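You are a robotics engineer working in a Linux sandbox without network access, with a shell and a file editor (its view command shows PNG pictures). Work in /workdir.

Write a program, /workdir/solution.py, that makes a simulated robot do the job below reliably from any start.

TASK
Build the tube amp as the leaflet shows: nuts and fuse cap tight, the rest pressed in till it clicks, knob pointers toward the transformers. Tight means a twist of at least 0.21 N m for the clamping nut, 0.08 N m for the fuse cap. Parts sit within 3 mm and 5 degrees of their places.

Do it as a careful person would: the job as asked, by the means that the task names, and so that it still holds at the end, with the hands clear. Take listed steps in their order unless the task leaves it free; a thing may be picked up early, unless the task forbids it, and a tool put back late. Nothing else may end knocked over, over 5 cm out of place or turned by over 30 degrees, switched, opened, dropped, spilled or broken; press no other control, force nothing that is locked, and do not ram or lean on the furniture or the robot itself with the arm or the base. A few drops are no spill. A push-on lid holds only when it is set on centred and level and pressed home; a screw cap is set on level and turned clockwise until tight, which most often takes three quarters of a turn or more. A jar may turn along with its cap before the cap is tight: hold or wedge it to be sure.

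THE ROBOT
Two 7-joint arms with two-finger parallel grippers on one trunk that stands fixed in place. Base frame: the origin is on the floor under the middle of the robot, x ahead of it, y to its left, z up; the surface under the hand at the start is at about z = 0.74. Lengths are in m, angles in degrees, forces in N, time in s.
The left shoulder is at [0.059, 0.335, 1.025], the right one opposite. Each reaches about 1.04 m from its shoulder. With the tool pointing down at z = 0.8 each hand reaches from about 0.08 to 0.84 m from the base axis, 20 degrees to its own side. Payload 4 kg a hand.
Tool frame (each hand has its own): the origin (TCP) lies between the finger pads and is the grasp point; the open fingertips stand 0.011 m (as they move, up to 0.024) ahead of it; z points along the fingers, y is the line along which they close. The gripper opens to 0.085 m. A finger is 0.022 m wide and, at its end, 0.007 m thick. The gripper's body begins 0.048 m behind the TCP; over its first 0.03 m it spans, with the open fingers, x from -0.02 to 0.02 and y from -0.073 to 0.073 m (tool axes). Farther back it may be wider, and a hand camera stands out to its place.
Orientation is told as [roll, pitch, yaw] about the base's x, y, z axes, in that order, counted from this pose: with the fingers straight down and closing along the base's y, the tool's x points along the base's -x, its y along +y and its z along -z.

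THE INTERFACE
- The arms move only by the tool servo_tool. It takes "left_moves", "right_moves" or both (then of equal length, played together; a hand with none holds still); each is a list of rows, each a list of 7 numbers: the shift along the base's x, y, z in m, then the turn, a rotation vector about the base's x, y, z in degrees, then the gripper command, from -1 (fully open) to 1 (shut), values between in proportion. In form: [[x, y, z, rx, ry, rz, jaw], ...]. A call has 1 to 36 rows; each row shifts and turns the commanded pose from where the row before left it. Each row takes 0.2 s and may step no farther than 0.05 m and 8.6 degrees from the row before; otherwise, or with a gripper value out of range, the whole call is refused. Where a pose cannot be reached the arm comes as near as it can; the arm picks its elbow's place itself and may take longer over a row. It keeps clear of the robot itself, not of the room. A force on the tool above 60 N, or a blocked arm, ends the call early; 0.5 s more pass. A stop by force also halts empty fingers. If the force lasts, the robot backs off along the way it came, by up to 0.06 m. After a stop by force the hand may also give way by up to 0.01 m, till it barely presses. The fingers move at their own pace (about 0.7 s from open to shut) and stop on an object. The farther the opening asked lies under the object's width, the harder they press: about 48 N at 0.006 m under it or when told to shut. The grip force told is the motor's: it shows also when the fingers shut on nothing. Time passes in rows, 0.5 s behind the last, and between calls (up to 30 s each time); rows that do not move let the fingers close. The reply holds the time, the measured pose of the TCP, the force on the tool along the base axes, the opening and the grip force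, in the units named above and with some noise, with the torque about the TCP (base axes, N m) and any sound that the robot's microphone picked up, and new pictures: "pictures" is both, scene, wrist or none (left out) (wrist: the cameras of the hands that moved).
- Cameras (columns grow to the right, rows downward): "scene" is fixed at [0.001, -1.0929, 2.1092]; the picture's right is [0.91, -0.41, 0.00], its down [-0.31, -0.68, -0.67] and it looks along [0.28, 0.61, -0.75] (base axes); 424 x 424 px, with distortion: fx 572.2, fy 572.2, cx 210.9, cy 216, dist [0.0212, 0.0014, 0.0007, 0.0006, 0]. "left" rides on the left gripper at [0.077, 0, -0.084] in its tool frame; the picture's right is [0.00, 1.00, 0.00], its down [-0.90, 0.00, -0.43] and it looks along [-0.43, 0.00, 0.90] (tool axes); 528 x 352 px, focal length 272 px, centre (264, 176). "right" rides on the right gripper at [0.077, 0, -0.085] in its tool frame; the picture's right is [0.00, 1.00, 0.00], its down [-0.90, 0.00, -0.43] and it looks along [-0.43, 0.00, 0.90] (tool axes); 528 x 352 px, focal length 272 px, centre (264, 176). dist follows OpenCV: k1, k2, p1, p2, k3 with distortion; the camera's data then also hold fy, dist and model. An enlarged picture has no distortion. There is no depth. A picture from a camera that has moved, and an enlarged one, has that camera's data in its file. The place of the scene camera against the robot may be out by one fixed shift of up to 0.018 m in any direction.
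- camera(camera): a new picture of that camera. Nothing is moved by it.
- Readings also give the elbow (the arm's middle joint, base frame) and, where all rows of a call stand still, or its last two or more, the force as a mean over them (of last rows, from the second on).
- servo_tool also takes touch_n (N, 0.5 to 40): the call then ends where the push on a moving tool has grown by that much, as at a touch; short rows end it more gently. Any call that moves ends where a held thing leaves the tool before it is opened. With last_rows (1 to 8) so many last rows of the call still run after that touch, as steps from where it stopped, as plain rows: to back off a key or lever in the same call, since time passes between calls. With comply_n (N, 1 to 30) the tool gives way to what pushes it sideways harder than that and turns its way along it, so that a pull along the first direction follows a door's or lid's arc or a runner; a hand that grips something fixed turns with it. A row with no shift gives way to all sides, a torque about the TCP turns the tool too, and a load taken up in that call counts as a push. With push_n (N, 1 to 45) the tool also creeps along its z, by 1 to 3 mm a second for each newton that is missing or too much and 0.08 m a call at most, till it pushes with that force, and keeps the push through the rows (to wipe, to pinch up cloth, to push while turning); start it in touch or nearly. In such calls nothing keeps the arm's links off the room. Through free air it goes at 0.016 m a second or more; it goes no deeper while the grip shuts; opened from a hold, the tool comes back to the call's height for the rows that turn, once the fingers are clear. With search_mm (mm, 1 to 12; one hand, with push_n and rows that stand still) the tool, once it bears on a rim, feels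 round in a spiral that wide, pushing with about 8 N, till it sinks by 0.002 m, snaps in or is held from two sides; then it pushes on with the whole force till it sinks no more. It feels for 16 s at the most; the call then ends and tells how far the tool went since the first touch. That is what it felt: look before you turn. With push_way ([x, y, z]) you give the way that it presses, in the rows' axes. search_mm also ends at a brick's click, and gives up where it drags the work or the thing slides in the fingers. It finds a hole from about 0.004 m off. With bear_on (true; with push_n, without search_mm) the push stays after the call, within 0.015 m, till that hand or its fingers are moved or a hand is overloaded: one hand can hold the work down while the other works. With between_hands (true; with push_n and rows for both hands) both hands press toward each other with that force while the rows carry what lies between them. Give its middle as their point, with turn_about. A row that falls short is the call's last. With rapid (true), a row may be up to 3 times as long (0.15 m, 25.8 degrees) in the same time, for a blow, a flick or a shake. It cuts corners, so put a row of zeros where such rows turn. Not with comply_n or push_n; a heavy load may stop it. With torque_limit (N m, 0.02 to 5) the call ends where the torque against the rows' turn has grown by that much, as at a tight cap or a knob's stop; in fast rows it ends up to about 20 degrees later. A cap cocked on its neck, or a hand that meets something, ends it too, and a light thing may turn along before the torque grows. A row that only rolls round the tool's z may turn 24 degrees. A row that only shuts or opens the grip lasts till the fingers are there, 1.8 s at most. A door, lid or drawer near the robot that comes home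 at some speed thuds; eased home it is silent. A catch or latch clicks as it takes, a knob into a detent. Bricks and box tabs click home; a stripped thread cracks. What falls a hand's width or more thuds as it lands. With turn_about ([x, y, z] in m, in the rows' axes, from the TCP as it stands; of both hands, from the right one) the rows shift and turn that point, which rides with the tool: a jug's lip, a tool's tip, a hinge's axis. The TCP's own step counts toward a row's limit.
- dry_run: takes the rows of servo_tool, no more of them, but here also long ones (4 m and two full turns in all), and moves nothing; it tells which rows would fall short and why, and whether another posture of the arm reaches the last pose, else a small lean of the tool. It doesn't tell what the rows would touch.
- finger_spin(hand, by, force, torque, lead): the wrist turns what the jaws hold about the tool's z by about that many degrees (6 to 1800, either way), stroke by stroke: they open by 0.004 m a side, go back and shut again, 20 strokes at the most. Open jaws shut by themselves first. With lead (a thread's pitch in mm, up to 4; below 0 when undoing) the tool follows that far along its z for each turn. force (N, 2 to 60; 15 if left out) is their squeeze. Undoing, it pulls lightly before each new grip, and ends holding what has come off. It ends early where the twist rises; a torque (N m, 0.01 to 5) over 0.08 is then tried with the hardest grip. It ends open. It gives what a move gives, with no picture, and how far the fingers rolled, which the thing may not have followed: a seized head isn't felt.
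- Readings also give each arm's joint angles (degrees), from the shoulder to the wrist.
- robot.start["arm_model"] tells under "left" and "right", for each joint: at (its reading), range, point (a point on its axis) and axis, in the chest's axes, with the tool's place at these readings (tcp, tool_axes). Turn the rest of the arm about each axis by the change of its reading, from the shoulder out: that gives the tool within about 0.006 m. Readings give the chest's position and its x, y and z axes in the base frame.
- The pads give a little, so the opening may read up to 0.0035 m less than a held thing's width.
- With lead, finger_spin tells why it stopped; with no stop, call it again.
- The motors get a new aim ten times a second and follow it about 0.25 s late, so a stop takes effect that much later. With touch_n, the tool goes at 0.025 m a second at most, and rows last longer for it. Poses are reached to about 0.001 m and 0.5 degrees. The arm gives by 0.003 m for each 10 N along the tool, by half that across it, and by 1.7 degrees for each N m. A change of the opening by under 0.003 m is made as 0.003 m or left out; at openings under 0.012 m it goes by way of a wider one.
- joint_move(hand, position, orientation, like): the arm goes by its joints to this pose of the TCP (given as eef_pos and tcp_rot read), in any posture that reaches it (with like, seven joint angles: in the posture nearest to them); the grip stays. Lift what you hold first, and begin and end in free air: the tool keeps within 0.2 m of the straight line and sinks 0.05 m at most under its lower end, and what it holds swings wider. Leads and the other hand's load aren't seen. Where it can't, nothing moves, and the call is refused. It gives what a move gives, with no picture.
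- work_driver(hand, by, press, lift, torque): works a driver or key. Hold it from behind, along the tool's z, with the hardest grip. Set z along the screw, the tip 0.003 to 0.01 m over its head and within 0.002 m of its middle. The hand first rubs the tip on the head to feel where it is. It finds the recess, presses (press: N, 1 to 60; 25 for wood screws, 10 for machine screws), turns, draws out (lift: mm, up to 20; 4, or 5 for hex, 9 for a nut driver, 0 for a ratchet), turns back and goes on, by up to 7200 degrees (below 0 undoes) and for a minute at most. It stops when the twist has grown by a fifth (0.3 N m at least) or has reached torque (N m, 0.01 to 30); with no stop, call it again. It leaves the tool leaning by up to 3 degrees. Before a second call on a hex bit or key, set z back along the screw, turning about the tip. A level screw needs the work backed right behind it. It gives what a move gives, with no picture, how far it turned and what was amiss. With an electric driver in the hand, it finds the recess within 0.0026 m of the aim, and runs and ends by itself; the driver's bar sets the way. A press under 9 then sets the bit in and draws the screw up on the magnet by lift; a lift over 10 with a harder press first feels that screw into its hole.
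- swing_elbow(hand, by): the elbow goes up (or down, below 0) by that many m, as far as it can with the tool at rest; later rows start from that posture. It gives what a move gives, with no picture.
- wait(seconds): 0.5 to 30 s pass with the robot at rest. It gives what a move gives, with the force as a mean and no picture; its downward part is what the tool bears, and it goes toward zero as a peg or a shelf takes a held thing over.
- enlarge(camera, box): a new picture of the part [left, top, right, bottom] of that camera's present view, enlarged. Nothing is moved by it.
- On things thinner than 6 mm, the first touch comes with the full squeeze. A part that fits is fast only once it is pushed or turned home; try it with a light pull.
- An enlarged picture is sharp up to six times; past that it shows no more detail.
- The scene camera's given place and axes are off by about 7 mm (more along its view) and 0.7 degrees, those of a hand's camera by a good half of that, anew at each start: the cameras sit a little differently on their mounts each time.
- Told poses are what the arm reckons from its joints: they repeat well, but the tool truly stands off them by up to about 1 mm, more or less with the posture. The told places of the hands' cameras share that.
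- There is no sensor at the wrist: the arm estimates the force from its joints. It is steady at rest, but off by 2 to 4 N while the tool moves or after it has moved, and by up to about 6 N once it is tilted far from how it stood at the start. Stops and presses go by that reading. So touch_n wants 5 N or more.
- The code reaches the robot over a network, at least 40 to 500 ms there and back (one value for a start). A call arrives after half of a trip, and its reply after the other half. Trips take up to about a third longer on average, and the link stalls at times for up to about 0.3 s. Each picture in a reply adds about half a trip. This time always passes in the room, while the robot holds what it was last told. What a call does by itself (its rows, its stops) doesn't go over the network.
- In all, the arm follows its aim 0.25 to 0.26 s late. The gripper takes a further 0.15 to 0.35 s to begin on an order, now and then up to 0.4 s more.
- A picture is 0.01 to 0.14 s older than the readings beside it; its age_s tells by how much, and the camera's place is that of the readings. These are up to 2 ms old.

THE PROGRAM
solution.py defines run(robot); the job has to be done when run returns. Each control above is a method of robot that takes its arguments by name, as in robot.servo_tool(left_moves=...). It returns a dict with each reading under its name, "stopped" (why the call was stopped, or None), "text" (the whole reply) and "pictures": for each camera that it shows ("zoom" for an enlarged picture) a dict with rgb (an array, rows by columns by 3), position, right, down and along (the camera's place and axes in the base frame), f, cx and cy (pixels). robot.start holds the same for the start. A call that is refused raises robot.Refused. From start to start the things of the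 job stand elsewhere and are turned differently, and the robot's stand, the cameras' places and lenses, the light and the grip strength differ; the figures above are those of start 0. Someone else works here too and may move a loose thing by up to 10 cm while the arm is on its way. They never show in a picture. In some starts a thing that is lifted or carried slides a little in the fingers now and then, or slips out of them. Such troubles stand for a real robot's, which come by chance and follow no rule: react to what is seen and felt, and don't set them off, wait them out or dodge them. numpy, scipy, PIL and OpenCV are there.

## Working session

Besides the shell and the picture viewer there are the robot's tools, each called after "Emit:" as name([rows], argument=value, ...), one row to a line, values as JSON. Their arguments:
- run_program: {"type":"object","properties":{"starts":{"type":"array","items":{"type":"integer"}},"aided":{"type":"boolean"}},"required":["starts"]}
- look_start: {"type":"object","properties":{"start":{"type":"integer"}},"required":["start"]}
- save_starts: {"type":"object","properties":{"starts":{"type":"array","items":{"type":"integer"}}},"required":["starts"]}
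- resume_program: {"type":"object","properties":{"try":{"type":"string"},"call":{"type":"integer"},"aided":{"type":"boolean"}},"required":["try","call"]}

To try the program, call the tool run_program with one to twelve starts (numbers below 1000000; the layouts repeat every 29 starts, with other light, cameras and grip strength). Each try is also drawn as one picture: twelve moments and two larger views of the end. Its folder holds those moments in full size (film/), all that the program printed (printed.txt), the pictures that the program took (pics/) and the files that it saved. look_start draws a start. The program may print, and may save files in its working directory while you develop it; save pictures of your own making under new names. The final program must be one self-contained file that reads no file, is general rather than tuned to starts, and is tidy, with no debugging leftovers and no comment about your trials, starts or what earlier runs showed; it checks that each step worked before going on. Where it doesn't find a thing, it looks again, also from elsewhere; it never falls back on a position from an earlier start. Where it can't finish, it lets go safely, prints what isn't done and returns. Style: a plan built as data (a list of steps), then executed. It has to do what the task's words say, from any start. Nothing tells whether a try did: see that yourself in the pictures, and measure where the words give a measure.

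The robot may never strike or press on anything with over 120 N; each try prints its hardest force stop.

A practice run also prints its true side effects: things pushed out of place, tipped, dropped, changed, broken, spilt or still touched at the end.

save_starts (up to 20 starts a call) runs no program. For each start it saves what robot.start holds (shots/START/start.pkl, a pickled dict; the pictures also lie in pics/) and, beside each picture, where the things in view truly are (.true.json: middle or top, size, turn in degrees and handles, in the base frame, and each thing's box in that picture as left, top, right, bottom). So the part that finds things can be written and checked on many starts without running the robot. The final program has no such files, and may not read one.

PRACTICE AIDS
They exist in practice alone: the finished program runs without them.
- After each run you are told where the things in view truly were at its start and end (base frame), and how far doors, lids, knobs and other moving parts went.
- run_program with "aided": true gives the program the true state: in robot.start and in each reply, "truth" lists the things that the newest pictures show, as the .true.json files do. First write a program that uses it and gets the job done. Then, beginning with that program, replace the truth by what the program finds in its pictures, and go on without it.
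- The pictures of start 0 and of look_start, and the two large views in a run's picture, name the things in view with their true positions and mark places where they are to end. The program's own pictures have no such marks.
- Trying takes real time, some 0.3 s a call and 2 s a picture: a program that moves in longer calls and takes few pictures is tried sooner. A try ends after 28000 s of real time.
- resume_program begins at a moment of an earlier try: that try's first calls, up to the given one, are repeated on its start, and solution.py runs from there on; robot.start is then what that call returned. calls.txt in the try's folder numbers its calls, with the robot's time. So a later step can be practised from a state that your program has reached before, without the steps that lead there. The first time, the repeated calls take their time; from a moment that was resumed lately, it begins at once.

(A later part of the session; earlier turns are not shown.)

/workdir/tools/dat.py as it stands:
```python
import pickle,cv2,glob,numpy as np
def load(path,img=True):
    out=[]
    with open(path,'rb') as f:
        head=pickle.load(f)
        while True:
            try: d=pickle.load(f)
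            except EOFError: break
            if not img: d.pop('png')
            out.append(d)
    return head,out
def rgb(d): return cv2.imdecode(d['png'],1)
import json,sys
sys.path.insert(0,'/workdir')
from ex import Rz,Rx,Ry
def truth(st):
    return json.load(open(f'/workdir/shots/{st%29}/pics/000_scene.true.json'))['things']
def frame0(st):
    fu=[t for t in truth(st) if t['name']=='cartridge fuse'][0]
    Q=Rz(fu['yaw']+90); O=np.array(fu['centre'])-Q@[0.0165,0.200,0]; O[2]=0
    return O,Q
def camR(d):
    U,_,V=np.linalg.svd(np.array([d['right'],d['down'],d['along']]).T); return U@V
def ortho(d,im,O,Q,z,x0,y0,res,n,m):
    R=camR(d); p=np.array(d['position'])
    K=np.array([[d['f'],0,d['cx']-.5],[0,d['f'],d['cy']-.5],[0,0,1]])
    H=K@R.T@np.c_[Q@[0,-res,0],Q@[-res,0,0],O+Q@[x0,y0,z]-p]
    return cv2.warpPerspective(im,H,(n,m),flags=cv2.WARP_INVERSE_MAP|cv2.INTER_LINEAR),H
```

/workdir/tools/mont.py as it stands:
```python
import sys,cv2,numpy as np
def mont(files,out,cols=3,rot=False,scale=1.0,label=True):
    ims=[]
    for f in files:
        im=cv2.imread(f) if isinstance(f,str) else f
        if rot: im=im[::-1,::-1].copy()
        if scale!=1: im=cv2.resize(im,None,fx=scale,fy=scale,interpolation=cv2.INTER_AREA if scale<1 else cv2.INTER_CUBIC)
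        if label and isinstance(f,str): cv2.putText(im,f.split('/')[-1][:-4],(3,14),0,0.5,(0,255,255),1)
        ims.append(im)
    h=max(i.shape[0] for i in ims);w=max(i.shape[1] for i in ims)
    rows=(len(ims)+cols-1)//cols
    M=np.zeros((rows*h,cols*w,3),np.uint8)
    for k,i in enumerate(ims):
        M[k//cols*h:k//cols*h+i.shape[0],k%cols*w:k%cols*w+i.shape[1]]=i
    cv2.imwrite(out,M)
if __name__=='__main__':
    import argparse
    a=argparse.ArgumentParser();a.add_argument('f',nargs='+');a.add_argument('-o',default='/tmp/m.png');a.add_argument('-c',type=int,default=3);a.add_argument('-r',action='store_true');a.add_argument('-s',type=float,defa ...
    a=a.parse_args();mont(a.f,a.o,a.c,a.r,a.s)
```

```bash
cd /workdir; cat src/80_planner.py src/90_job.py; cat dev.py build.py solution.py
```

```text
# ---------------------------------------------------------------- choosing grasps

APPROACH, LIFT = 0.08, 0.07     # the straight ways to a grasp and up from it
RELEASE = 8 * MM                # how much wider than the part the fingers open to let go
LEANS = (0, 15, 30, 45, 60, 75, 90, 110, 135, 160)     # of the tool from the part's axis


def backed(tool, distance):
    return tool.shifted(-distance * tool.z)


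@dataclass(eq=False)
class Hold:
    """A way to have a part in the fingers."""
    tool: Pose              # in the part's frame
    width: float
    lean: float
    cost: float


@dataclass
class Move:
    """One pick and place."""
    arm: Arm
    hold: Hold
    opening: float          # on the way to the grasp
    posture: np.ndarray     # at the start of that way
    goal: Pose              # of the part
    cost: float
    final: bool = False


@functools.lru_cache(maxsize=None)
def pinches(kind, lean):
    """Where the pads can take a part: the height on its axis, its depth between them, a cost."""
    low, high = kind.waist
    line = np.arange(low + 0.25, high, 0.5)
    if lean == 0:
        heights, depths = [high], (4, 6, 8, 10, 12, 14, 17, 20, 25)
    else:
        heights, depths = np.arange(low - 6, high + 7, 2), (-4, -2, 0, 2, 4, 6.5, 9.5, 13)
    found = {}
    for height, depth in itertools.product(heights, depths):
        aside = (line - height) * np.sin(np.radians(lean))
        back = depth + (line - height) * np.cos(np.radians(lean))
        touched = (abs(aside) < 10.5) & (back > 0.7) & (back < 30)
        length = touched.sum() / 2
        if length >= 4:
            off_middle = line[touched].mean() - (low + high) / 2
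            cost = (max(0, min(18, high - low) - length) / 5) ** 2 + abs(back[touched].mean() - 11) / 10
            cost += abs(off_middle * np.sin(np.radians(lean))) / 30
            key = depth, round(off_middle / 9)
            found[key] = min(found.get(key, (np.inf,)), (cost, height * MM, depth * MM))
    return list(found.values())


def holds(part):
    """The ways to take a part as it lies, from above or aslant."""
    kind, up = part.kind, part.pose.R.T @ Z
    if kind is LINK:
        rolls = [(roll, kind.widths[k % 2]) for k, roll in enumerate(range(0, 360, 90))]
    else:
        rolls = [(np.degrees(np.arctan2(up[1], up[0])) + roll, kind.widths[0])
                 for roll in range(0, 360, 15)]
    for (roll, width), lean in itertools.product(rolls, {*LEANS, *(-lean for lean in LEANS)}):
        attitude = turn(Z, roll) @ turn(Y, lean) @ DOWN
        tilt, skew = angle(-attitude[:, 2], up), abs(90 - angle(attitude[:, 1], up))
        if tilt < 63 and skew < (47 if lean == 0 else 32):
            for cost, height, depth in pinches(kind, abs(lean)):
                origin = Z * height + attitude[:, 2] * (depth - fingertip(width * MM))
                cost += (tilt / 60) ** 2 + (skew / 25) ** 2 * (lean != 0)
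                yield Hold(Pose(origin, attitude), width * MM, abs(lean), cost)


class Planner:
    """Finds the next move of a loose part on its way to its seat."""

    def __init__(self, bench, part, step):
        self.bench, self.part, self.step = bench, part, step
        self.fixed = Group([(bench.surroundings(), Pose()), (bench.fixtures(), Pose())])
        self.obstacles = bench.obstacles(without=part)
        self.rooms = {arm: bench.room(arm) for arm in bench.arms}
        self.known = {}

    def cached(self, function, tool, *more):
        key = (function, np.round(tool.p, 4).tobytes(), (np.round(tool.R, 2) + 0).tobytes(), *more)
            self.known[key] = function(tool, *more)

    def crowding(self, tool, width, opening):
        """A cost for how little room the hand has; it may brush a loose part, but nothing else."""
        spheres = np.array([carried(hand_balls(round(gap, 3)), tool) for gap in (width, opening)])
        if clearance(self.fixed, spheres, 2 * MM).min() < 0.7 * MM:
            return np.inf
        gap = clearance(self.obstacles, spheres[1] + [0, 0, 4 * MM, 0], 5 * MM)
        gap = min(gap, clearance(self.obstacles, spheres[1], 2 * MM) + 3 * MM)
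        return ((5 * MM - gap) / (2 * MM)) ** 2 if gap > -4 * MM else np.inf

    def way_in(self, tool, width):
        """The best opening on the way to a grasp, with its cost."""
        own = carried(hand_balls(round(width + 0.01, 3)), self.part.pose.inverse() @ tool)
        if (self.part.kind.body.distance(own[:, :3]) - own[:, 3])[own[:, 3] > 7 * MM].min() < 3 * MM:
            return np.inf, None
        options = []
        for spare, cost in ((12 * MM, 0), (6 * MM, 1.5)):
            options.append((cost + self.crowding(tool, width, width + spare), width + spare))
            if options[0][0] < 1.5:
                break
        return min(options)

    def pick_postures(self, tool, arm):
        tools = [backed(tool, APPROACH), tool, tool.shifted(LIFT * Z)]
        return self.bench.postures(arm, tools, self.rooms[arm])

    def place_postures(self, tool, arm, rise):
        tools = [tool.shifted(rise * Z), tool, backed(tool, 0.06)]
        return self.bench.postures(arm, tools, self.rooms[arm])

    def placing(self, arm, hold, goals, start, bound=np.inf):
        """The best of the goals for a held part: its cost and the part's pose."""
        best = bound, None
        for extra, goal in goals:
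            if extra >= best[0]:
                continue
            tool = goal @ hold.tool
            cost = extra + self.cached(self.crowding, tool, hold.width, hold.width + RELEASE)
            if cost < best[0]:
                options = self.cached(self.place_postures, tool, arm, self.rise(goal))
                cost += self.bench.nearest(options, start)[1]
                if cost < best[0]:
                    best = cost, goal
        return best

    def rise(self, goal):
        """How far above its goal a part is brought, so that it clears what stands around."""
        tops = [part.pose.p[2] + part.kind.top for part in self.bench.mounted]
        if goal.p[2] < self.bench.frame.p[2] + 5 * MM:
            return LIFT
        top = max(tops + [self.bench.frame.p[2] + 0.037])
        return round(top + 0.02 - goal.p[2] - self.part.kind.bottom, 3)

    def moves(self, goals_for, lean_cost):
        """The best move that takes the part to one of goals_for(hold), or None."""
        bench, best, tried = self.bench, None, 0
        ranked = sorted(((hold.cost + lean_cost(hold.lean), hold) for hold in holds(self.part)),
                        key=lambda entry: entry[0])
        for own, hold in ranked:
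            bound = best.cost if best else 40
            if own > bound - 2 or best and tried > 60:
                break
            grasp = self.part.pose @ hold.tool
            crowded, opening = self.cached(self.way_in, grasp, hold.width)
            for arm in bench.arms if own + crowded < bound else []:
                start = arm.joints if arm is bench.active else PARKED
                posture, effort = bench.nearest(self.cached(self.pick_postures, grasp, arm), start)
                cost = own + crowded + effort + 1.5 * (arm is not bench.active)
                if cost < bound:
                    tried += 1
                    rest, goal = self.placing(arm, hold, goals_for(hold), posture, bound - cost)
                    if goal:
                        best = Move(arm, hold, opening, posture, goal, cost + rest)
                        bound = best.cost
        return best

    def seats(self, hold):
        """The poses in which the part may sit in its socket."""
        kind, seat = self.part.kind, self.bench.frame @ self.step.seat
        roll = np.degrees(np.arctan2(-hold.tool.R[0, 1], hold.tool.R[1, 1]))
        spins = np.arange(0, 360, 360 / kind.symmetry) if kind.symmetry else np.arange(0, 360, 15) - roll
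        return [(0, seat @ Pose(R=turn(Z, spin))) for spin in spins]

    def spots(self):
        """Free places on the mat, each with a cost."""
        bench, kind = self.bench, self.part.kind
        grid = bench.frame.outer(np.mgrid[-0.145:0.09:0.015, -0.31:0.32:0.015, -0.04:0:1].reshape(3, -1).T)
        things = Group([(bench.fixtures(), Pose())]
                       + [(part.kind.body, part.pose) for part in bench.loose if part is not self.part])
        gaps = things.distance(grid, kind.body.reach + 0.035) - kind.body.reach
        costs = (0.035 - gaps) * 60 + 3 * np.linalg.norm(grid - self.part.pose.p, axis=1)
        for arm in bench.arms:
            costs += np.maximum(0.32 - np.linalg.norm((grid - arm.linkage.shoulder)[:, :2], axis=1), 0) * 40
        costs[gaps < 0.004] = np.inf
        found = []
        while len(found) < 3 and costs.min() < np.inf:
            best = grid[costs.argmin()]
            found.append((costs.min(), best + Z * (bench.frame.p[2] + MAT_LEVEL - best[2])))
            costs[np.linalg.norm(grid - best, axis=1) < 0.07] = np.inf
        return found

    def rests(self, up, hold):
        """Poses on free places of the mat, with this direction of the part's frame upward."""
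        level_part = axes(up, np.cross(hold.tool.R[:, 1], up)).T
        height = -(self.part.kind.skin[:, :3] @ up).min()
        return [(cost, Pose(spot + Z * height, turn(Z, yaw) @ level_part))
                for cost, spot in self.spots for yaw in range(0, 360, 30)]

    def standing(self, hold):
        return self.rests(Z, hold)

    def lying(self, hold):
        up = unit(np.cross(hold.tool.R[:, 1], Z))
        options = self.rests(up if up @ hold.tool.z < 0 else -up, hold)
        return [(cost + self.awkwardness(goal), goal) for cost, goal in options]

    def awkwardness(self, pose):
        """A cost for taking a lying part aslant from its top end."""
        slant = unit(pose.z + Z)
        return min(self.cached(self.slant_cost, Pose(pose.p + 0.022 * slant, axes(-slant, Z)), arm)
                   for arm in self.bench.arms)

    def slant_cost(self, tool, arm):
        efforts = self.pick_postures(tool, arm)[1]
        return self.crowding(tool, 0.03, 0.045) + min(efforts, default=np.inf)

    def next_move(self, detours):
        """Straight to the seat if that goes well; otherwise to a better pose on the mat."""
        def seat_cost(lean):
            if lean == 0:
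                return 0
            return np.inf if self.step.torque or lean > 60 else 2 + 2 * (lean / 45) ** 2

        best = self.moves(self.seats, seat_cost)
        if best:
            best.final = True
        stages = [(self.standing, lambda lean: (lean / 60) ** 2 if lean <= 60 else np.inf, 6),
                  (self.lying, lambda lean: (max(abs(90 - lean) - 45, 0) / 10) ** 2, 12)]
        for goals_for, lean_cost, penalty in stages[self.part.kind is LINK:]:
            penalty *= 1 + detours
            if best and best.cost < penalty + 3:
                break
            move = self.moves(goals_for, lean_cost)
            if move and (best is None or move.cost + penalty < best.cost):
                best = move
                best.cost += penalty
        return best
# ---------------------------------------------------------------- handling the parts

STILL = np.zeros(6)


class Builder:
    """Carries out the steps."""

    def __init__(self, robot):
        self.bench = Bench(robot)
        self.lookout = Lookout(self.bench)

    def prepare(self):
        self.lookout.find_chassis()
        for arm in self.bench.arms:
            self.lookout.calibrate(arm)
        self.lookout.find_leaflet()
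        self.lookout.survey_bench()

    def fetch(self, step, detours):
        """A loose part for this step, as a close look shows it, with its next move."""
        bench = self.bench
        for known in sorted((p for p in bench.loose if p.kind is step.kind), key=lambda p: -p.trust):
            part = self.lookout.inspect(known)
            move = part and Planner(bench, part, step).next_move(detours)
            if move:
                return part, move
        raise Trouble("no part that can be taken")

    def pick(self, part, move):
        arm, hold, bench = move.arm, move.hold, self.bench
        bench.travel(arm, [backed(part.pose @ hold.tool, APPROACH)], move.posture)
        arm.grip(move.opening)
        self.lookout.confirm(part, arm.photo(part.pose.p, 0.11))
        grasp = part.pose @ hold.tool
        arm.slide(backed(grasp, 0.025), rest=2)
        if not arm.slide(grasp, rest=3, touch_n=10):
            arm.slide(backed(grasp, APPROACH))
            raise Trouble("the fingers met something on the way to the " + part.kind.name)
        missed = grasp.inner(arm.tool.p) * [1, 0, 1]
        arm.grip(0)
        arm.rest()
        if not -4.5 * MM < arm.opening - hold.width < 2.5 * MM:
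            arm.grip(max(move.opening, arm.opening + 6 * MM))
            arm.slide(backed(grasp, APPROACH))
            raise Trouble(f"the fingers did not close on the {part.kind.name}")
        bench.loose.remove(part)
        arm.load = Part(part.kind, hold.tool.inverse().shifted(-missed))
        arm.slide(grasp.shifted(0.02 * Z), 0.007)
        arm.slide(grasp.shifted(LIFT * Z))

    def bring(self, arm, goal, rise):
        tool = goal @ arm.load.pose.inverse()
        self.bench.travel(arm, [tool.shifted(rise * Z), tool, backed(tool, 0.06)])

    def let_go(self, arm, width):
        part = Part(arm.load.kind, arm.tool @ arm.load.pose, trust=2)
        arm.load = None
        self.bench.loose.append(part)
        arm.grip(width + RELEASE)
        arm.rest()
        arm.aim = arm.tool
        arm.slide(backed(arm.tool, 0.06), 0.01)
        return part

    def put_down(self, arm, move):
        self.bring(arm, move.goal, LIFT)
        arm.rest()
        self.lookout.check_load(arm)
        tool = move.goal @ arm.load.pose.inverse()
        arm.slide(tool.shifted(0.012 * Z), rest=2)
        arm.slide(tool.shifted(-0.5 * MM * Z), 0.003, rest=2, touch_n=7)
        self.let_go(arm, move.hold.width)

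    def mount(self, arm, move, step, rise):
        bench = self.bench
        self.bring(arm, move.goal, rise)
        spin = (bench.frame @ step.seat).inverse() @ move.goal
        hover = (step.depth * MM + 0.015) * Z
        arm.slide((move.goal @ arm.load.pose.inverse()).shifted(hover), rest=4)
        self.lookout.check_load(arm)
        seat = self.lookout.check_chassis(arm, step) @ step.seat @ spin
        tool = seat @ arm.load.pose.inverse()

        def gap():
            return round((arm.tool.p - tool.p)[2] / MM, 1)

        entry = tool.shifted((step.depth + 3) * MM * Z)
        arm.slide(entry, 0.005, rest=4)
        aimed = tool.shifted((entry.p - arm.tool.p) * [1, 1, 0])
        arm.slide(aimed.shifted(-1 * MM * Z), 0.003, rest=2, touch_n=8)
        print("  touch", gap(), arm.force, arm.stopped)
        if gap() > step.depth - 2:
            arm.rows([STILL] * 5, push_n=10, search_mm=4, push_way=[0, 0, -1])
            print("  search", gap(), ((arm.tool.p - tool.p) / MM).round(1), arm.force, arm.stopped)
        if step.torque:
            for _ in range(3):
                arm.read(arm.robot.finger_spin(hand=arm.side, by=1080, force=25, torque=step.torque * 1.5, lead=1))
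                print("  spin", gap(), arm.stopped, [l for l in arm.text.split("\n") if not l.startswith(("left", "right", "chest"))])
                if arm.stopped:
                    break
        else:
            for push in (10, 20, 30, 45):
                arm.rows([STILL] * 8, push_n=push, push_way=[0, 0, -1])
                sound = [l for l in arm.text.split("\n") if not l.startswith(("left", "right", "chest"))]
                print("  push", push, gap(), ((arm.tool.p - tool.p) / MM).round(1), arm.force, arm.stopped, sound)
                if "click" in arm.text:
                    break
        part = self.let_go(arm, move.hold.width)
        part.pose = bench.frame @ step.seat
        seen = self.lookout.inspect(part)
        if seen:
            print("  seen", (part.pose.inner(seen.pose.p) / MM).round(1), round(angle(seen.pose.z, Z), 1), round(angle(seen.pose.R[:, 0], part.pose.R[:, 0]), 1), round(seen.support, 2))
            bench.loose.remove(seen)
        bench.loose = [p for p in bench.loose if p is not part]
        bench.mounted.append(part)

    def do(self, step):
        for detours in range(6):
            try:
                part, move = self.fetch(step, detours)
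                rise = Planner(self.bench, part, step).rise(move.goal)
                self.pick(part, move)
                if move.final:
                    self.mount(move.arm, move, step, rise)
                    return True
                self.put_down(move.arm, move)
            except Trouble as trouble:
                print(f"{step.kind.name}: {trouble}")
                if any(arm.load for arm in self.bench.arms):
                    raise
                if "no part" in str(trouble):
                    return False
        return False


def run(robot):
    builder = Builder(robot)
    builder.prepare()
    for step in PLAN:
        print(step.kind.name, builder.do(step))
"""dev harness: logs calls, keeps pictures and state"""
import sys,os,time,pickle,traceback,builtins
os.environ['OPENBLAS_NUM_THREADS']='1'
sys.path.insert(0,'/workdir')
import numpy as np,cv2
cv2.setNumThreads(0)
import sol
np.set_printoptions(precision=2,suppress=True,linewidth=200)
LOG=None;N=[0];T=[0]
def log(*a): LOG.write(' '.join(str(x) for x in a)+'\n');LOG.flush()
class Proxy:
    def __init__(s,r): s._r=r;s.start=r.start;s.Refused=r.Refused
    def __getattr__(s,name):
        f=getattr(s._r,name)
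        def call(**k):
            try: r=f(**k)
            except s.Refused as x: N[0]+=1;log(f'#{N[0]}',name,'REFUSED',x);raise
            N[0]+=1;T[0]=r.get('t',T[0])
            if name in('camera','enlarge'): return r
            h=k.get('hand') or ('left' if 'left_moves' in k else 'right' if 'right_moves' in k else LAST[0]);LAST[0]=h
            m=k.get(h+'_moves');o={a:b for a,b in k.items() if a not in('hand','position','orientation','like',h+'_moves')}
            ex=[l for l in r['text'].split('\n') if l and not l.startswith(('left_','right_','chest','t:'))]
            log(f"#{N[0]} t{r['t']:.0f} {name[:5]} {h[0]}",f"n{len(m)} {(np.sum(m,0)[:3]*1e3).round(1)} j{m[-1][6]:.2f}" if m else '',o or '','->',(np.array(r[h+'_eef_pos'])*1e3).round(1),'w%.1f'%(r[h+'_width']*1e3),'F',np.round(r[h+'_force']),*( ['q',np.round(r[h+'_joint angles']).astype(int)] if name=='joint_move' else []),r['stopped'] or '',ex or '')
            return r
        return call
LAST=['left']
def hook(cls,name,after=None,before=None):
    f=getattr(cls,name)
    def g(self,*a,**k):
        if before: before(self,*a,**k)
        r=f(self,*a,**k)
        if after: after(self,r,*a,**k)
        return r
    setattr(cls,name,g)
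def pp(p): return (p.p,p.R)
def parts(L): return [(sol.KINDS.index(p.kind),pp(p.pose),p.support,p.trust) for p in L]
B=[None]
def desc(p):
    q=B[0].bench.frame.inverse()@p.pose
    return f"{p.kind.name} {(q.p*1e3).round(1)} tilt {sol.angle(q.z,sol.Z):.0f} az {np.degrees(np.arctan2(q.z[1],q.z[0])):.0f} sup {p.support:.2f} sure {p.sureness:.1f} n{len(p.views)}"
def state(name):
    b=B[0].bench
    pickle.dump(dict(n=N[0],frame=pp(b.frame),leaflet=b.leaflet and pp(b.leaflet),loose=parts(b.loose),mounted=parts(b.mounted),active=b.active and b.active.side,
        arms=[(pp(a.mount),a.chassis and pp(a.chassis),a.jaw,pp(a.aim)) for a in b.arms]),open(f'state_{name}.pkl','wb'))
def restore(b,path):
    S=pickle.load(open(path,'rb'));P=lambda x:x and sol.Pose(*x);mk=lambda L:[sol.Part(sol.KINDS[k],P(q),t,s) for k,q,s,t in L]
    b.frame,b.leaflet,b.loose,b.mounted=P(S['frame']),P(S['leaflet']),mk(S['loose']),mk(S['mounted'])
    for a,(m,c,j,aim) in zip(b.arms,S['arms']):
        a.mount,a.chassis,a.jaw,a.aim=P(m),P(c),j,P(aim)
        if a.side==S['active']: b.active=a
    N[0]=S['n']
def install():
    global LOG
    LOG=open('log.txt','w');PF=open('pics.pkl','wb');K=[0]
    sol.print=lambda *a:(log(*a),builtins.print(*a) if not str(a[0]).startswith('  ') else None)
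    def photo(arm,p,*a,**k):
        b=B[0].bench;p.i=K[0];K[0]+=1
        pickle.dump(dict(jpg=cv2.imencode('.jpg',p.rgb[...,::-1],[cv2.IMWRITE_JPEG_QUALITY,95,cv2.IMWRITE_JPEG_SAMPLING_FACTOR,cv2.IMWRITE_JPEG_SAMPLING_FACTOR_444])[1],f=p.f,c=p.centre,told=pp(p.told),mount=pp(arm.mount),tool=pp(p.tool),opening=p.opening,side=p.side,target=p.target,n=N[0],
            by=sys._getframe(2).f_code.co_name,load=arm.load and parts([arm.load])[0],loose=parts(b.loose),mounted=parts(b.mounted),frame=pp(b.frame)),PF);PF.flush()
    hook(sol.Arm,'photo',photo)
    hook(sol.Builder,'__init__',lambda s,r,*a:B.__setitem__(0,s))
    hook(sol.Builder,'prepare',lambda s,r:[log('frame',s.bench.frame.p*1e3,[a.chassis.p*1e3 for a in s.bench.arms],'leaflet',s.bench.leaflet and s.bench.frame.inner(s.bench.leaflet.p)*1e3)]+[log('  ',desc(p)) for p in s.bench.loose])
    hook(sol.Lookout,'inspect',lambda s,r,p:log(f'  inspect pic{K[0]-1}',desc(r) if r else 'GONE '+p.kind.name))
    hook(sol.Planner,'next_move',lambda s,m,*a:log('  move',m and f"{m.arm.side} lean {m.hold.lean} cost {m.cost:.1f} {'seat' if m.final else 'stage'} open {m.opening*1e3:.0f} goal {(s.bench.frame.inner(m.goal.p)*1e3).round()} up {m.goal.z[2]:.0f}"))
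    def step(s,st):
        i=[x is st for x in sol.PLAN].index(True);state(i);log(f'=== step {i} {st.kind.name} call {N[0]} t {T[0]:.0f} cpu {time.process_time():.0f} pic{K[0]}')
    hook(sol.Builder,'do',before=step)
def run(robot,resume=None,steps=None):
    install();robot=Proxy(robot)
    try:
        if resume is None and steps is None: return sol.run(robot)
        b=sol.Builder(robot)
        if resume: restore(b.bench,resume)
        else: b.prepare()
        for i in steps: sol.print(sol.PLAN[i].kind.name,b.do(sol.PLAN[i]))
    except BaseException: log(traceback.format_exc());raise
    finally: log(f'END call {N[0]} t {T[0]:.0f} cpu {time.process_time():.0f}');state('end')
import glob,sys
out='\n\n'.join(open(f).read().rstrip('\n')+'\n' for f in sorted(glob.glob('/workdir/src/[0-9]*.py')))
open(sys.argv[1] if len(sys.argv)>1 else '/workdir/sol.py','w').write(out)
import sys;sys.path.insert(0,"/workdir")
import dev
def run(robot): dev.run(robot,steps=range(0,7))
```

View /workdir/start0/pics/000_scene.png

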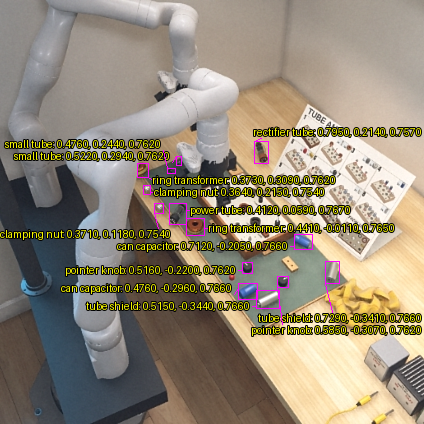

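```bash
cd /workdir; ls runs/013_start14; grep -n "=== step" runs/013_start14/log.txt; awk '/=== step 0/,0' runs/013_start14/log.txt | sed -e "s/\['left joints[^]]*\]//; s/'right joints[^']*'//; s/'left joints[^']*'//" | cut -c1-220 | head -70; cat tools/vis.py; ls *.png tools | head -80
```

```text
calls.txt
film
film.png
log.txt
pics
pics.pkl
printed.txt
solution.py
state_0.pkl
state_1.pkl
state_end.pkl
144:=== step 0 fuse call 183 t 332 cpu 12 pic69
187:=== step 1 ring transformer call 222 t 414 cpu 13 pic77
=== step 0 fuse call 183 t 332 cpu 12 pic69
#184 t341 joint r   -> [ 472.2 -329.6 1573.5] w85.2 F [-3.  1.  1.] q [  1 -15   1  60   0  60  78]  
#185 t348 joint l   -> [446.7 127.8 902. ] w85.2 F [ 2.  1. -0.] q [ 28  26   0 101   0  52  33]  
#186 t349 wait l  {'seconds': 0.5} -> [446.8 127.9 902.2] w85.2 F [ 2.  2. -0.]  
#188 t353 joint l   -> [422.2 102.9 898.6] w85.2 F [0. 0. 0.] q [ 29  25 -21 110  36  48  77]  
#189 t354 wait l  {'seconds': 0.5} -> [422.3 103.  898.6] w85.2 F [0. 0. 0.]  
  inspect pic70 fuse [ 14.8 200.9 -31.9] tilt 0 az -140 sup 0.53 sure 8.8 n2
  move left lean 0 cost 2.3 seat open 18 goal [60. -0. 17.] up 1
#191 t358 joint l   -> [452.2 119.3 875.2] w85.2 F [-2.  0. -1.] q [ 15  31 -19 101  13  50  98]  
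#192 t360 servo l n1 [0. 0. 0.] j0.58  -> [452.2 119.3 875.3] w18.0 F [-2.  0. -1.]  ["left joints allow a turn about the tool's z of: [120.0, -340.0]"]
#194 t362 servo l n5 [ -0.1  -0.  -55.1] j0.58  -> [451.6 119.8 819.7] w18.0 F [-1. -1. -1.]  ["left joints allow a turn about the tool's z of: [120.0, -340.0]"]
#195 t365 servo l n5 [  0.   0. -25.] j0.58 {'touch_n': 10} -> [451.6 119.9 795. ] w18.0 F [-1. -0. -2.]  ["left joints allow a turn about the tool's z of: [120.0, -340.0]"]
#196 t367 servo l n1 [0. 0. 0.] j1.00  -> [451.7 119.9 795.1] w6.4 F [-1. -0. -2.]  ["left joints allow a turn about the tool's z of: [120.0, -340.0]"]
#197 t368 wait l  {'seconds': 0.5} -> [451.7 119.9 795.1] w6.4 F [-1. -0. -2.]  
#198 t370 servo l n3 [ 0.  0. 20.] j1.00  -> [451.4 119.6 814.9] w6.4 F [-1. -1. -2.]  ["left joints allow a turn about the tool's z of: [120.0, -340.0]"]
#199 t371 servo l n3 [ 0.  0. 50.] j1.00  -> [452.2 119.7 866.1] w6.4 F [-1.  2.  0.]  ["left joints allow a turn about the tool's z of: [120.0, -340.0]"]
#200 t374 joint l   -> [491.3  22.9 962.3] w6.4 F [ 1.  3. -1.] q [ 26  34 -16  76  10  71 115]  
#201 t375 joint l   -> [504.9 -79.2 900.2] w6.4 F [-2.  1. -2.] q [ 31  50 -26  61  20  73 123]  
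#202 t378 servo l n6 [  0.   0. -25.] j1.00  -> [504.7 -79.  875.3] w6.4 F [-2. -0. -1.]  ["left joints allow a turn about the tool's z of: [60.0, -340.0]"]
  load 0.43 0.46 [-0.7  0.2  1.6] [ 0.1 -0.8  0. ] [0.93 1.41] 0.86
  chassis 0.57 [-0.54  0.39 -0.05]
#205 t381 servo l n7 [ -0.4   1.2 -12.2] j1.00  -> [504.5 -77.9 863. ] w6.4 F [-1.  1. -1.]  ["left joints allow a turn about the tool's z of: [60.0, -340.0]"]
#206 t384 servo l n9 [  0.1  -0.3 -20. ] j1.00 {'touch_n': 8} -> [504.7 -78.  843.4] w6.4 F [0. 1. 3.]  ["left joints allow a turn about the tool's z of: [70.0, -340.0]"]
  touch -0.5 [0.4 0.8 2.8] None
#207 t386 servo l n8 [0. 0. 0.] j1.00 {'push_n': 10, 'push_way': [0, 0, -1]} -> [504.8 -78.2 843.4] w6.4 F [-1.  2. 10.]  ["left joints allow a turn about the tool's z of: [70.0, -340.0]"]
  push 10 -0.5 [ 0.2 -0.  -0.5] [-1.1  2.4 10.3] None ['t: 386.5']
#208 t389 servo l n8 [0. 0. 0.] j1.00 {'push_n': 20, 'push_way': [0, 0, -1]} -> [504.9 -78.4 843.4] w6.4 F [-4.  6. 20.]  ["left joints allow a turn about the tool's z of: [70.0, -340.0]"]
  push 20 -0.5 [ 0.3 -0.2 -0.5] [-3.8  5.5 19.5] None ['t: 389.0']
#209 t392 servo l n8 [0. 0. 0.] j1.00 {'push_n': 30, 'push_way': [0, 0, -1]} -> [505.  -78.5 841.8] w6.4 F [-4.  8. 30.]  ["left joints allow a turn about the tool's z of: [70.0, -340.0]"]
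  push 30 -2.1 [ 0.4 -0.3 -2.1] [-4.2  8.2 29.5] None ['t: 391.5']
#210 t394 servo l n8 [0. 0. 0.] j1.00 {'push_n': 45, 'push_way': [0, 0, -1]} -> [505.  -78.6 841.8] w6.4 F [-8. 12. 44.]  ["left joints allow a turn about the tool's z of: [70.0, -340.0]"]
  push 45 -2.1 [ 0.4 -0.4 -2.1] [-8.2 12.5 44.5] None ['t: 394.0']
#211 t397 servo l n1 [0. 0. 0.] j0.67  -> [505.  -78.3 841.7] w14.0 F [ 2. -0. -0.]  ["left joints allow a turn about the tool's z of: [70.0, -340.0]"]
#212 t398 wait l  {'seconds': 0.5} -> [505.1 -78.3 841.9] w14.0 F [ 2. -0. -0.]  
#213 t401 servo l n7 [-0.3  0.1 60. ] j0.67  -> [504.6 -77.9 872.8] w14.0 F [-0.  0. -1.]  ["left joints allow a turn about the tool's z of: [60.0, -340.0]"]
#214 t403 joint l   -> [471.3 -79.5 948.9] w14.0 F [-2.  2. -0.] q [ 42  35 -17  81  29  58 111]  
#215 t404 wait l  {'seconds': 0.5} -> [471.3 -79.8 948.4] w14.0 F [-2.  2. -0.]  
#217 t408 joint l   -> [537.7 -22.3 935.8] w14.0 F [ 1.  1. -1.] q [ 12  48 -26  64  -6  71  92]  
#218 t409 wait l  {'seconds': 0.5} -> [537.6 -22.5 936.1] w14.0 F [ 1.  1. -1.]  
#220 t413 joint l   -> [ 488.  -108.1  948. ] w14.0 F [-2.  2. -1.] q [ 50  53 -11  44  24  92  62]  
#221 t414 wait l  {'seconds': 0.5} -> [ 487.9 -108.3  948.4] w14.0 F [-2.  1. -1.]  
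  inspect pic76 GONE fuse
fuse True
=== step 1 ring transformer call 222 t 414 cpu 13 pic77
#223 t419 joint l   -> [279.9 234.2 896.4] w14.0 F [ 1.  2. -0.] q [ 26  17   2 121   1  59   4]  
#224 t421 wait l  {'seconds': 0.5} -> [279.9 234.  896.3] w14.0 F [ 1.  2. -0.]  
#226 t424 joint l   -> [280.1 267.5 896.8] w14.0 F [-1.  1. -1.] q [  4  14   1 126 -12  55 -24]  
#227 t425 wait l  {'seconds': 0.5} -> [280.  267.4 896.7] w14.0 F [-1.  1. -1.]  
  inspect pic78 ring transformer [-181.1  339.4  -34.8] tilt 179 az 18 sup 0.61 sure 0.4 n2
  move left lean 135 cost 16.4 stage open 66 goal [-130.  200.  -21.] up 0
#229 t429 joint l   -> [306.8 223.7 830.3] w14.0 F [-3.  3. -0.] q [ 16  48 -13  98   8  80  -8]  
#230 t431 servo l n1 [0. 0. 0.] j-0.54  -> [306.7 224.  830.6] w66.0 F [-3.  3. -0.]  ["left joints allow a turn about the tool's z of: [240.0, -250.0]"]
#232 t434 servo l n5 [-34.8  16.6 -39.3] j-0.54  -> [271.5 240.4 791.2] w66.0 F [ 0.  2. -1.]  ["left joints allow a turn about the tool's z of: [250.0, -250.0]"]
#233 t436 servo l n5 [-15.9   7.5 -17.7] j-0.54 {'touch_n': 10} -> [255.9 248.2 773.4] w66.0 F [ 0.  1. -0.]  ["left joints allow a turn about the tool's z of: [250.0, -250.0]"]
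#234 t438 servo l n1 [0. 0. 0.] j1.00  -> [256.1 248.1 773.5] w53.2 F [ 0.  1. -0.]  ["left joints allow a turn about the tool's z of: [250.0, -250.0]"]
#235 t440 wait l  {'seconds': 0.5} -> [256.2 248.1 773.5] w53.2 F [ 0.  1. -0.]  
#236 t441 servo l n3 [ 0.  0. 20.] j1.00  -> [255.3 247.5 793.6] w53.2 F [-2.  1. -4.]  ["left joints allow a turn about the tool's z of: [250.0, -260.0]"]
#237 t443 servo l n3 [ 0.  0. 50.] j1.00  -> [255.2 247.8 843.7] w53.2 F [-1.  1. -6.]  ["left joints allow a turn about the tool's z of: [250.0, -260.0]"]
#238 t447 joint l   -> [462.5  94.9 937.5] w53.2 F [-1.  1. -5.] q [  8  18 -31 117  33  26  11]  
#239 joint_move REFUSED it found no way there; nothing moved
ring transformer: the left arm cannot go there: it found no way there; nothing moved
Traceback (most recent call last):
  File "/workdir/dev.py", line 75, in run
    for i in steps: sol.print(sol.PLAN[i].kind.name,b.do(sol.PLAN[i]))
                                                    ~~~~^^^^^^^^^^^^^
  File "/workdir/dev.py", line 31, in g
    r=f(self,*a,**k)
  File "/workdir/sol.py", line 1759, in do
    self.put_down(move.arm, move)
    ~~~~~~~~~~~~~^^^^^^^^^^^^^^^^
import sys,pickle,glob,json,time,cv2,numpy as np
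sys.path.insert(0,'/workdir');sys.path.insert(0,'/workdir/tools')
from sol import *
import dat,ex
from mont import mont
_u,_,_v=np.linalg.svd(ex.CAMR); CAM=Pose([0.076,0.0003,-0.0845],_u@_v)
def pics_of(path,mounts=None,tags=None):
    h,D=dat.load(path); out=[]; last={}
    for i,d in enumerate(D):
        if 'tp' in d: last[d['hand']]=d
        if tags and d['tag'] not in tags: continue
        l=last[d['hand']]; d['rgb']=dat.rgb(d); del d['png']
        p=Picture(d,d['hand'],Pose(l['tp'],ex.rpy2R(l['trot'])),l['width'],mounts[d['hand']] if mounts else Pose())
        p.tag=d['tag']; p.i=i; p.joints=l['joints']; out.append(p)
    return out
def draw(pic,items,k=2,around=None,crop=None,size=None,gain=1):
    im=pic.rgb[...,::-1]
    if gain!=1: im=np.clip(im*gain,0,255).astype(np.uint8)
    o=np.zeros(2)
    if crop is not None:
        c=pic.pixels(crop[0]); r=crop[1]*pic.f/pic.eye.inner(crop[0])[2]; k=size/(2*r); o=c-r+.5
        im=cv2.warpAffine(im,np.array([[k,0,-(o[0]-.5)*k-.5],[0,k,-(o[1]-.5)*k-.5]]),(size,size),flags=cv2.INTER_CUBIC)
    else: im=cv2.resize(im,None,fx=k,fy=k,interpolation=cv2.INTER_CUBIC)
    for it in items:
        solid,pose=it[:2]; col=it[2] if len(it)>2 else (0,255,0)
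        t=trace_solid(pic,solid,pose,.001,around)
        for q,s in zip((pic.pixels(t.points)+.5-o)*k-.5,t.support()):
            cv2.circle(im,(int(q[0]*16),int(q[1]*16)),13,col if s>.25 else (255,0,255),-1,cv2.LINE_AA,4)
    return im
def stno(path): return int(path.split('start')[-1].split('/')[0])
CAL=pickle.load(open('/workdir/cal.pkl','rb'))
def run_pics(path,tags=('wide','zoom','cal','calz','ov')): return pics_of('/workdir/'+path,CAL[path][1],tags)
def side_view(pic,pose,w,h,res=.0002):
    """image of the plane through the part's axis (horizontal in the image), facing the camera"""
    up=unit(np.cross(pic.eye.p-pose.p,pose.z))
    a,b=np.meshgrid((np.arange(w)-w/2+.5)*res,(h/2-.5-np.arange(h))*res)
    uv=pic.pixels(pose.p+a[...,None]*pose.z+b[...,None]*up).astype(np.float32)
    return cv2.remap(pic.rgb,uv,None,cv2.INTER_CUBIC)[...,::-1].copy()
def grid(im,res=.2,z0=0):
    h,w=im.shape[:2]; o=im.copy()
    for z in range(-100,101,5):
        x=int(w/2+(z-z0)/res); cv2.line(o,(x,0),(x,h),(0,255,255) if z%10==0 else (255,255,0),1)
        y=int(h/2+z/res); cv2.line(o,(0,y),(w,y),(0,255,255) if z%10==0 else (255,255,0),1)
    o=cv2.addWeighted(im,.8,o,.2,0)
    for z in range(-100,101,10): cv2.putText(o,str(z),(int(w/2+(z-z0)/res)-8,10),0,.35,(0,0,255),1)
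    return o
KEY=dict(zip('transformer fuse nut cap capacitor jewel link knob small shield power rectifier'.split(),KINDS))
def pick(P,c,around,n=8,margin=20):
    V=[p for p in P if p.shows(c[None],margin)[0] and not around.hides(c[None]+Z*.005,p.eye.p)[0] and angle(p.eye.p-c,Z)<62]
    out=[]
    while V and len(out)<n:
        sc=[np.linalg.norm(p.eye.p-c)/p.f/MM*(1+2*sum(np.exp(-(angle(p.eye.p-c,o.eye.p-c)/20)**2) for o in out)) for p in V]
        out.append(V.pop(int(np.argmin(sc))))
    return out
tools:
ba0.py
bench0.py
chassis0.py
chassis1.py
chassis2.py
close.py
dat.py
extra.py
geo.py
he.py
label0.py
label1.py
label2.py
label3.py
label4.py
leaf0.py
leaf1.py
mont.py
mos2.py
mosaic.py
parts0.py
plantest.py
sh.py
side0.py
vis.pyls: cannot access '*.png': No such file or directory
```

```bash
cd /workdir; sed -n '205,216p;236,242p' runs/013_start14/calls.txt | cut -c1-400; cat runs/013_start14/printed.txt | tail -8; ls runs/013_start14/film; cat tools/plantest.py; tail -3 net/t1.log
```

```text
205 381.2 s servo_tool
206 383.9 s servo_tool
207 386.5 s servo_tool
208 389.0 s servo_tool
209 391.5 s servo_tool
210 394.0 s servo_tool
211 396.9 s servo_tool
212 398.3 s wait
213 400.6 s servo_tool
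214 402.6 s joint_move
215 404.0 s wait
216 404.4 s enlarge
236 441.3 s servo_tool
237 442.8 s servo_tool
238 446.7 s joint_move
    self.follow(arm, tools[0], posture)
    ~~~~~~~~~~~^^^^^^^^^^^^^^^^^^^^^^^^
  File "/workdir/sol.py", line 1129, in follow
    arm.swing(arm.linkage.tools(via[None])[0], via)
    ~~~~~~~~~^^^^^^^^^^^^^^^^^^^^^^^^^^^^^^^^^^^^^^
  File "/workdir/sol.py", line 763, in swing
    raise Trouble(f"the {self.side} arm cannot go there: {reason}") from None
sol.Trouble: the left arm cannot go there: it found no way there; nothing moved
00_0s.png
01_27s.png
02_52s.png
03_77s.png
04_102s.png
05_136s.png
06_162s.png
07_202s.png
08_253s.png
09_321s.png
10_381s.png
11_447s.png
from vis import *
L=pickle.load(open('/workdir/labels.pkl','rb'));LEAF=pickle.load(open('/workdir/leaf.pkl','rb'))
class R: pass
def bench_of(path):
    r=R();r.start=pickle.load(open('/workdir/shots/0/start.pkl','rb'));b=Bench(r)
    b.frame=CAL[path][0];b.leaflet=LEAF[path];b.loose=[Part(KEY[o['k']],o['pose']) for o in L[path]]
    for a in b.arms: a.joints=PARKED.copy()
    return b
if __name__=='__main__':
  for path in CAL:
    if len(sys.argv)>1 and str(stno(path)) not in sys.argv[1].split(','): continue
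    b=bench_of(path);out=[];t0=time.time()
    for step in PLAN:
        c=[p for p in b.loose if p.kind is step.kind];part=c[0];s=step.kind.name.split()[-1][:5] if step.kind not in(SMALL_TUBE,POWER_TUBE,RECTIFIER) else step.kind.name[:5];s+=':'
        for k in range(4):
            m=Planner(b,part,step).next_move(k)
            if m is None: s+='NONE';break
            b.active=m.arm;m.arm.joints=m.posture
            s+=f"{m.arm.side[0]}{m.hold.lean}{'F' if m.final else 'S' if m.goal.z[2]>.9 else 'L'}{m.cost:.0f} ";part.pose=m.goal
            if m.final: break
        part.pose=b.frame@step.seat;b.loose.remove(part);b.mounted.append(part);out.append(s)
    print(stno(path),f'{time.time()-t0:.0f}s',''.join(out),flush=True)
6000 1974s h 0.384 fp 0.104 off 1.552 ang 13.777 sg 0.040 | val h 0.259 fp 0.073 off 1.334 ang 12.723 sg 0.052
7000 2301s h 0.331 fp 0.092 off 1.469 ang 12.740 sg 0.037 | val h 0.264 fp 0.070 off 1.351 ang 11.417 sg 0.047
8000 2617s h 0.311 fp 0.089 off 1.430 ang 12.124 sg 0.034 | val h 0.260 fp 0.086 off 1.237 ang 10.696 sg 0.055
```

```bash
cd /workdir; cat > solution.py <<'E'
import numpy as np
def run(robot):
    def show(tag,r):
        ex=[l for l in r['text'].split('\n') if l and not l.startswith(('left','right','chest','t:'))]
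        print(tag,'t%.1f'%r['t'],(np.array(r['left_eef_pos'])*1e3).round(1),'w%.1f'%(r['left_width']*1e3),np.round(r['left_force']),r['left_gripper_force'],r['stopped'],ex)
        return r
    def mv(tag,dz,n=1,rest=3,j=1,**k): return show(tag,robot.servo_tool(left_moves=[[0,0,dz/n*1e-3,0,0,0,j]]*n+[[0]*6+[j]]*rest,**k))
    w=lambda:show('wait',robot.wait(seconds=.5))
    r=w();print(list(r.keys()))
    mv('push10',0,8,0,push_n=10,push_way=[0,0,-1]);w();w()
    mv('up5',5);mv('dn5',-5,5)
    mv('push15',0,8,0,push_n=15,push_way=[0,0,-1])
    mv('push15',0,8,0,push_n=15,push_way=[0,0,-1])
    mv('push15',0,8,0,push_n=15)
    mv('still',0)
    mv('up5',5);mv('up5',5);mv('up5',5)
    mv('touch',-25,25,0,touch_n=15);w();mv('still',0)
    mv('up5',5);mv('dn5',-5,5)
    mv('up40',40,8);mv('dn',-40,10,touch_n=8);w()
    mv('open',0,1,0,j=.5);mv('up30',30,3,j=.5);mv('shut',0,1,0)
    mv('touch',-40,20,0,touch_n=8);w()
    mv('push30',0,8,0,push_n=30);mv('push45',0,8,0,push_n=45);w()
    mv('up10',10,2);mv('up10',10,2);mv('up10',10,2);mv('up10',10,2)
E
```

```text
(no output)
```

Emit:
resume_program(try="013_start14", call=206)

```text
start 14: the program ran to its end; ended at 454 s after 33 calls; force stops 0; side effects: none; picture: runs/014_start14/film.png
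truly, at the start (base frame, m): ring transformer middle [0.251, 0.25, 0.765], turned 14.0 degrees; ring transformer middle [0.288, 0.021, 0.765], turned 110.0 degrees; cartridge fuse middle [0.452, 0.119, 0.768], turned -88.0 degrees; clamping nut middle [0.264, 0.165, 0.76], turned -108.0 degrees; can capacitor middle [0.344, -0.385, 0.766], turned -97.0 degrees; power tube middle [0.522, 0.246, 0.795], turned -88.0 degrees; small tube middle [0.545, 0.372, 0.75], turned 76.0 degrees; tube shield middle [0.346, -0.431, 0.766], turned 104.0 degrees; pointer knob middle [0.36, -0.264, 0.762], turned -150.0 degrees; clamping nut middle [0.264, -0.065, 0.76], turned -92.0 degrees; can capacitor middle [0.456, -0.348, 0.766], turned 83.0 degrees; power tube middle [0.378, 0.109, 0.767], turned -11.0 degrees; small tube middle [0.45, 0.181, 0.784], turned -88.0 degrees; tube shield middle [0.538, -0.335, 0.766], turned -33.0 degrees; pointer knob middle [0.565, -0.122, 0.762], turned 166.0 degrees; rectifier tube middle [0.525, 0.184, 0.802], turned -88.0 degrees
truly, at the end (base frame, m): ring transformer middle [0.251, 0.25, 0.765], turned 14.0 degrees; ring transformer middle [0.288, 0.021, 0.765], turned 110.0 degrees; cartridge fuse middle [0.504, -0.079, 0.816], turned -129.0 degrees; clamping nut middle [0.264, 0.165, 0.76], turned -108.0 degrees; can capacitor middle [0.344, -0.385, 0.766], turned -97.0 degrees; power tube middle [0.522, 0.246, 0.795], turned -88.0 degrees; small tube middle [0.545, 0.372, 0.75], turned 76.0 degrees; tube shield middle [0.346, -0.431, 0.766], turned 104.0 degrees; pointer knob middle [0.36, -0.264, 0.762], turned -150.0 degrees; clamping nut middle [0.264, -0.065, 0.76], turned -92.0 degrees; can capacitor middle [0.456,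 -0.348, 0.766], turned 83.0 degrees; power tube middle [0.378, 0.109, 0.767], turned -10.0 degrees; small tube middle [0.45, 0.181, 0.784], turned -88.0 degrees; tube shield middle [0.538, -0.335, 0.766], turned -33.0 degrees; pointer knob middle [0.565, -0.122, 0.762], turned 166.0 degrees; rectifier tube middle [0.525, 0.184, 0.802], turned -88.0 degrees
None []
up5 t392.4 [504.7 -78.5 843.3] w6.4 [1. 0. 1.] 47.0 None []
dn5 t395.0 [504.7 -78.6 843.3] w6.4 [-1.  2.  8.] 45.9 None []
push15 t397.5 [504.7 -78.6 843.3] w6.4 [-2.  4. 14.] 46.7 None []
push15 t400.0 [504.8 -78.6 843.3] w6.4 [-2.  4. 14.] 46.7 None []
push15 t402.5 [504.8 -78.6 843.3] w6.4 [-3.  4. 16.] 46.5 None []
still t404.2 [504.9 -78.6 843.3] w6.4 [-3.  4. 16.] 46.7 None []
up5 t406.0 [504.7 -78.6 843.3] w6.4 [-0.  1.  7.] 46.7 None []
up5 t407.7 [504.7 -78.6 843.3] w6.4 [ 1. -0.  1.] 45.9 None []
up5 t409.4 [504.4 -78.2 848.4] w6.4 [1. 1. 0.] 46.7 None []
touch t413.7 [504.9 -78.5 843.3] w6.4 [ 0. -1.  0.] 46.3 stopped in row 17 (left hand): the force on the tool changed by as much as was asked; the commanded pose now lies on the row's line, as far along as the tool got ["stopped in row 17 (left hand): the force on the tool changed by as much as was asked; the commanded pose now lies on the row's line, as far along as the tool got"]
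wait t415.1 [504.9 -78.6 843.3] w6.4 [ 0. -1. -0.] 45.8 None []
still t416.9 [504.9 -78.6 843.3] w6.4 [ 0. -1. -0.] 46.4 None []
up5 t418.6 [504.6 -78.1 847.7] w6.4 [ 0. -1. -2.] 46.3 None []
dn5 t421.1 [504.5 -78.4 843. ] w6.4 [0. 0. 0.] 46.3 None []
up40 t424.2 [504.8 -78.3 882.8] w6.4 [-0.  1. -0.] 46.5 None []
dn t427.8 [504.9 -78.1 843.2] w6.4 [-0. -1.  1.] 46.6 None []
wait t429.2 [504.9 -78.1 843.2] w6.4 [-0. -1.  1.] 47.1 None []
open t430.7 [504.9 -78.1 843.2] w20.8 [-0. -1.  1.] 0.1 None []
up30 t432.8 [504.6 -77.9 873.3] w20.8 [0. 1. 1.] 0.1 None []
shut t434.4 [504.7 -77.9 873.2] w0.0 [0. 1. 1.] 38.2 None []
touch t437.9 [505.4 -78.7 855.5] w0.0 [ 1. -0.  1.] 38.0 stopped in row 13 (left hand): the force on the tool changed by as much as was asked; the commanded pose now lies on the row's line, as far along as the tool got ["stopped in row 13 (left hand): the force on the tool changed by as much as was asked; the commanded pose now lies on the row's line, as far along as the tool got"]
wait t439.4 [504.7 -77.8 855.7] w0.0 [ 0. -0.  0.] 39.0 None []
push30 t441.9 [505.9 -79.7 855.2] w0.0 [-7.  6. 31.] 38.1 None []
push45 t444.4 [505.9 -79.7 855.1] w0.0 [-11.  10.  45.] 37.6 None []
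wait t445.9 [505.9 -79.8 855.1] w0.0 [-11.  10.  45.] 37.9 None []
up10 t447.8 [506.  -79.8 855.2] w0.0 [-7.  5. 31.] 37.6 None []
up10 t449.8 [506.1 -79.7 855.4] w0.0 [-3.  1. 16.] 37.7 None []
up10 t451.7 [504.7 -78.3 855.7] w0.0 [ 1. -2.  2.] 37.9 None []
up10 t453.6 [504.3 -78.1 864.5] w0.0 [ 0.  1. -1.] 38.2 None []
```

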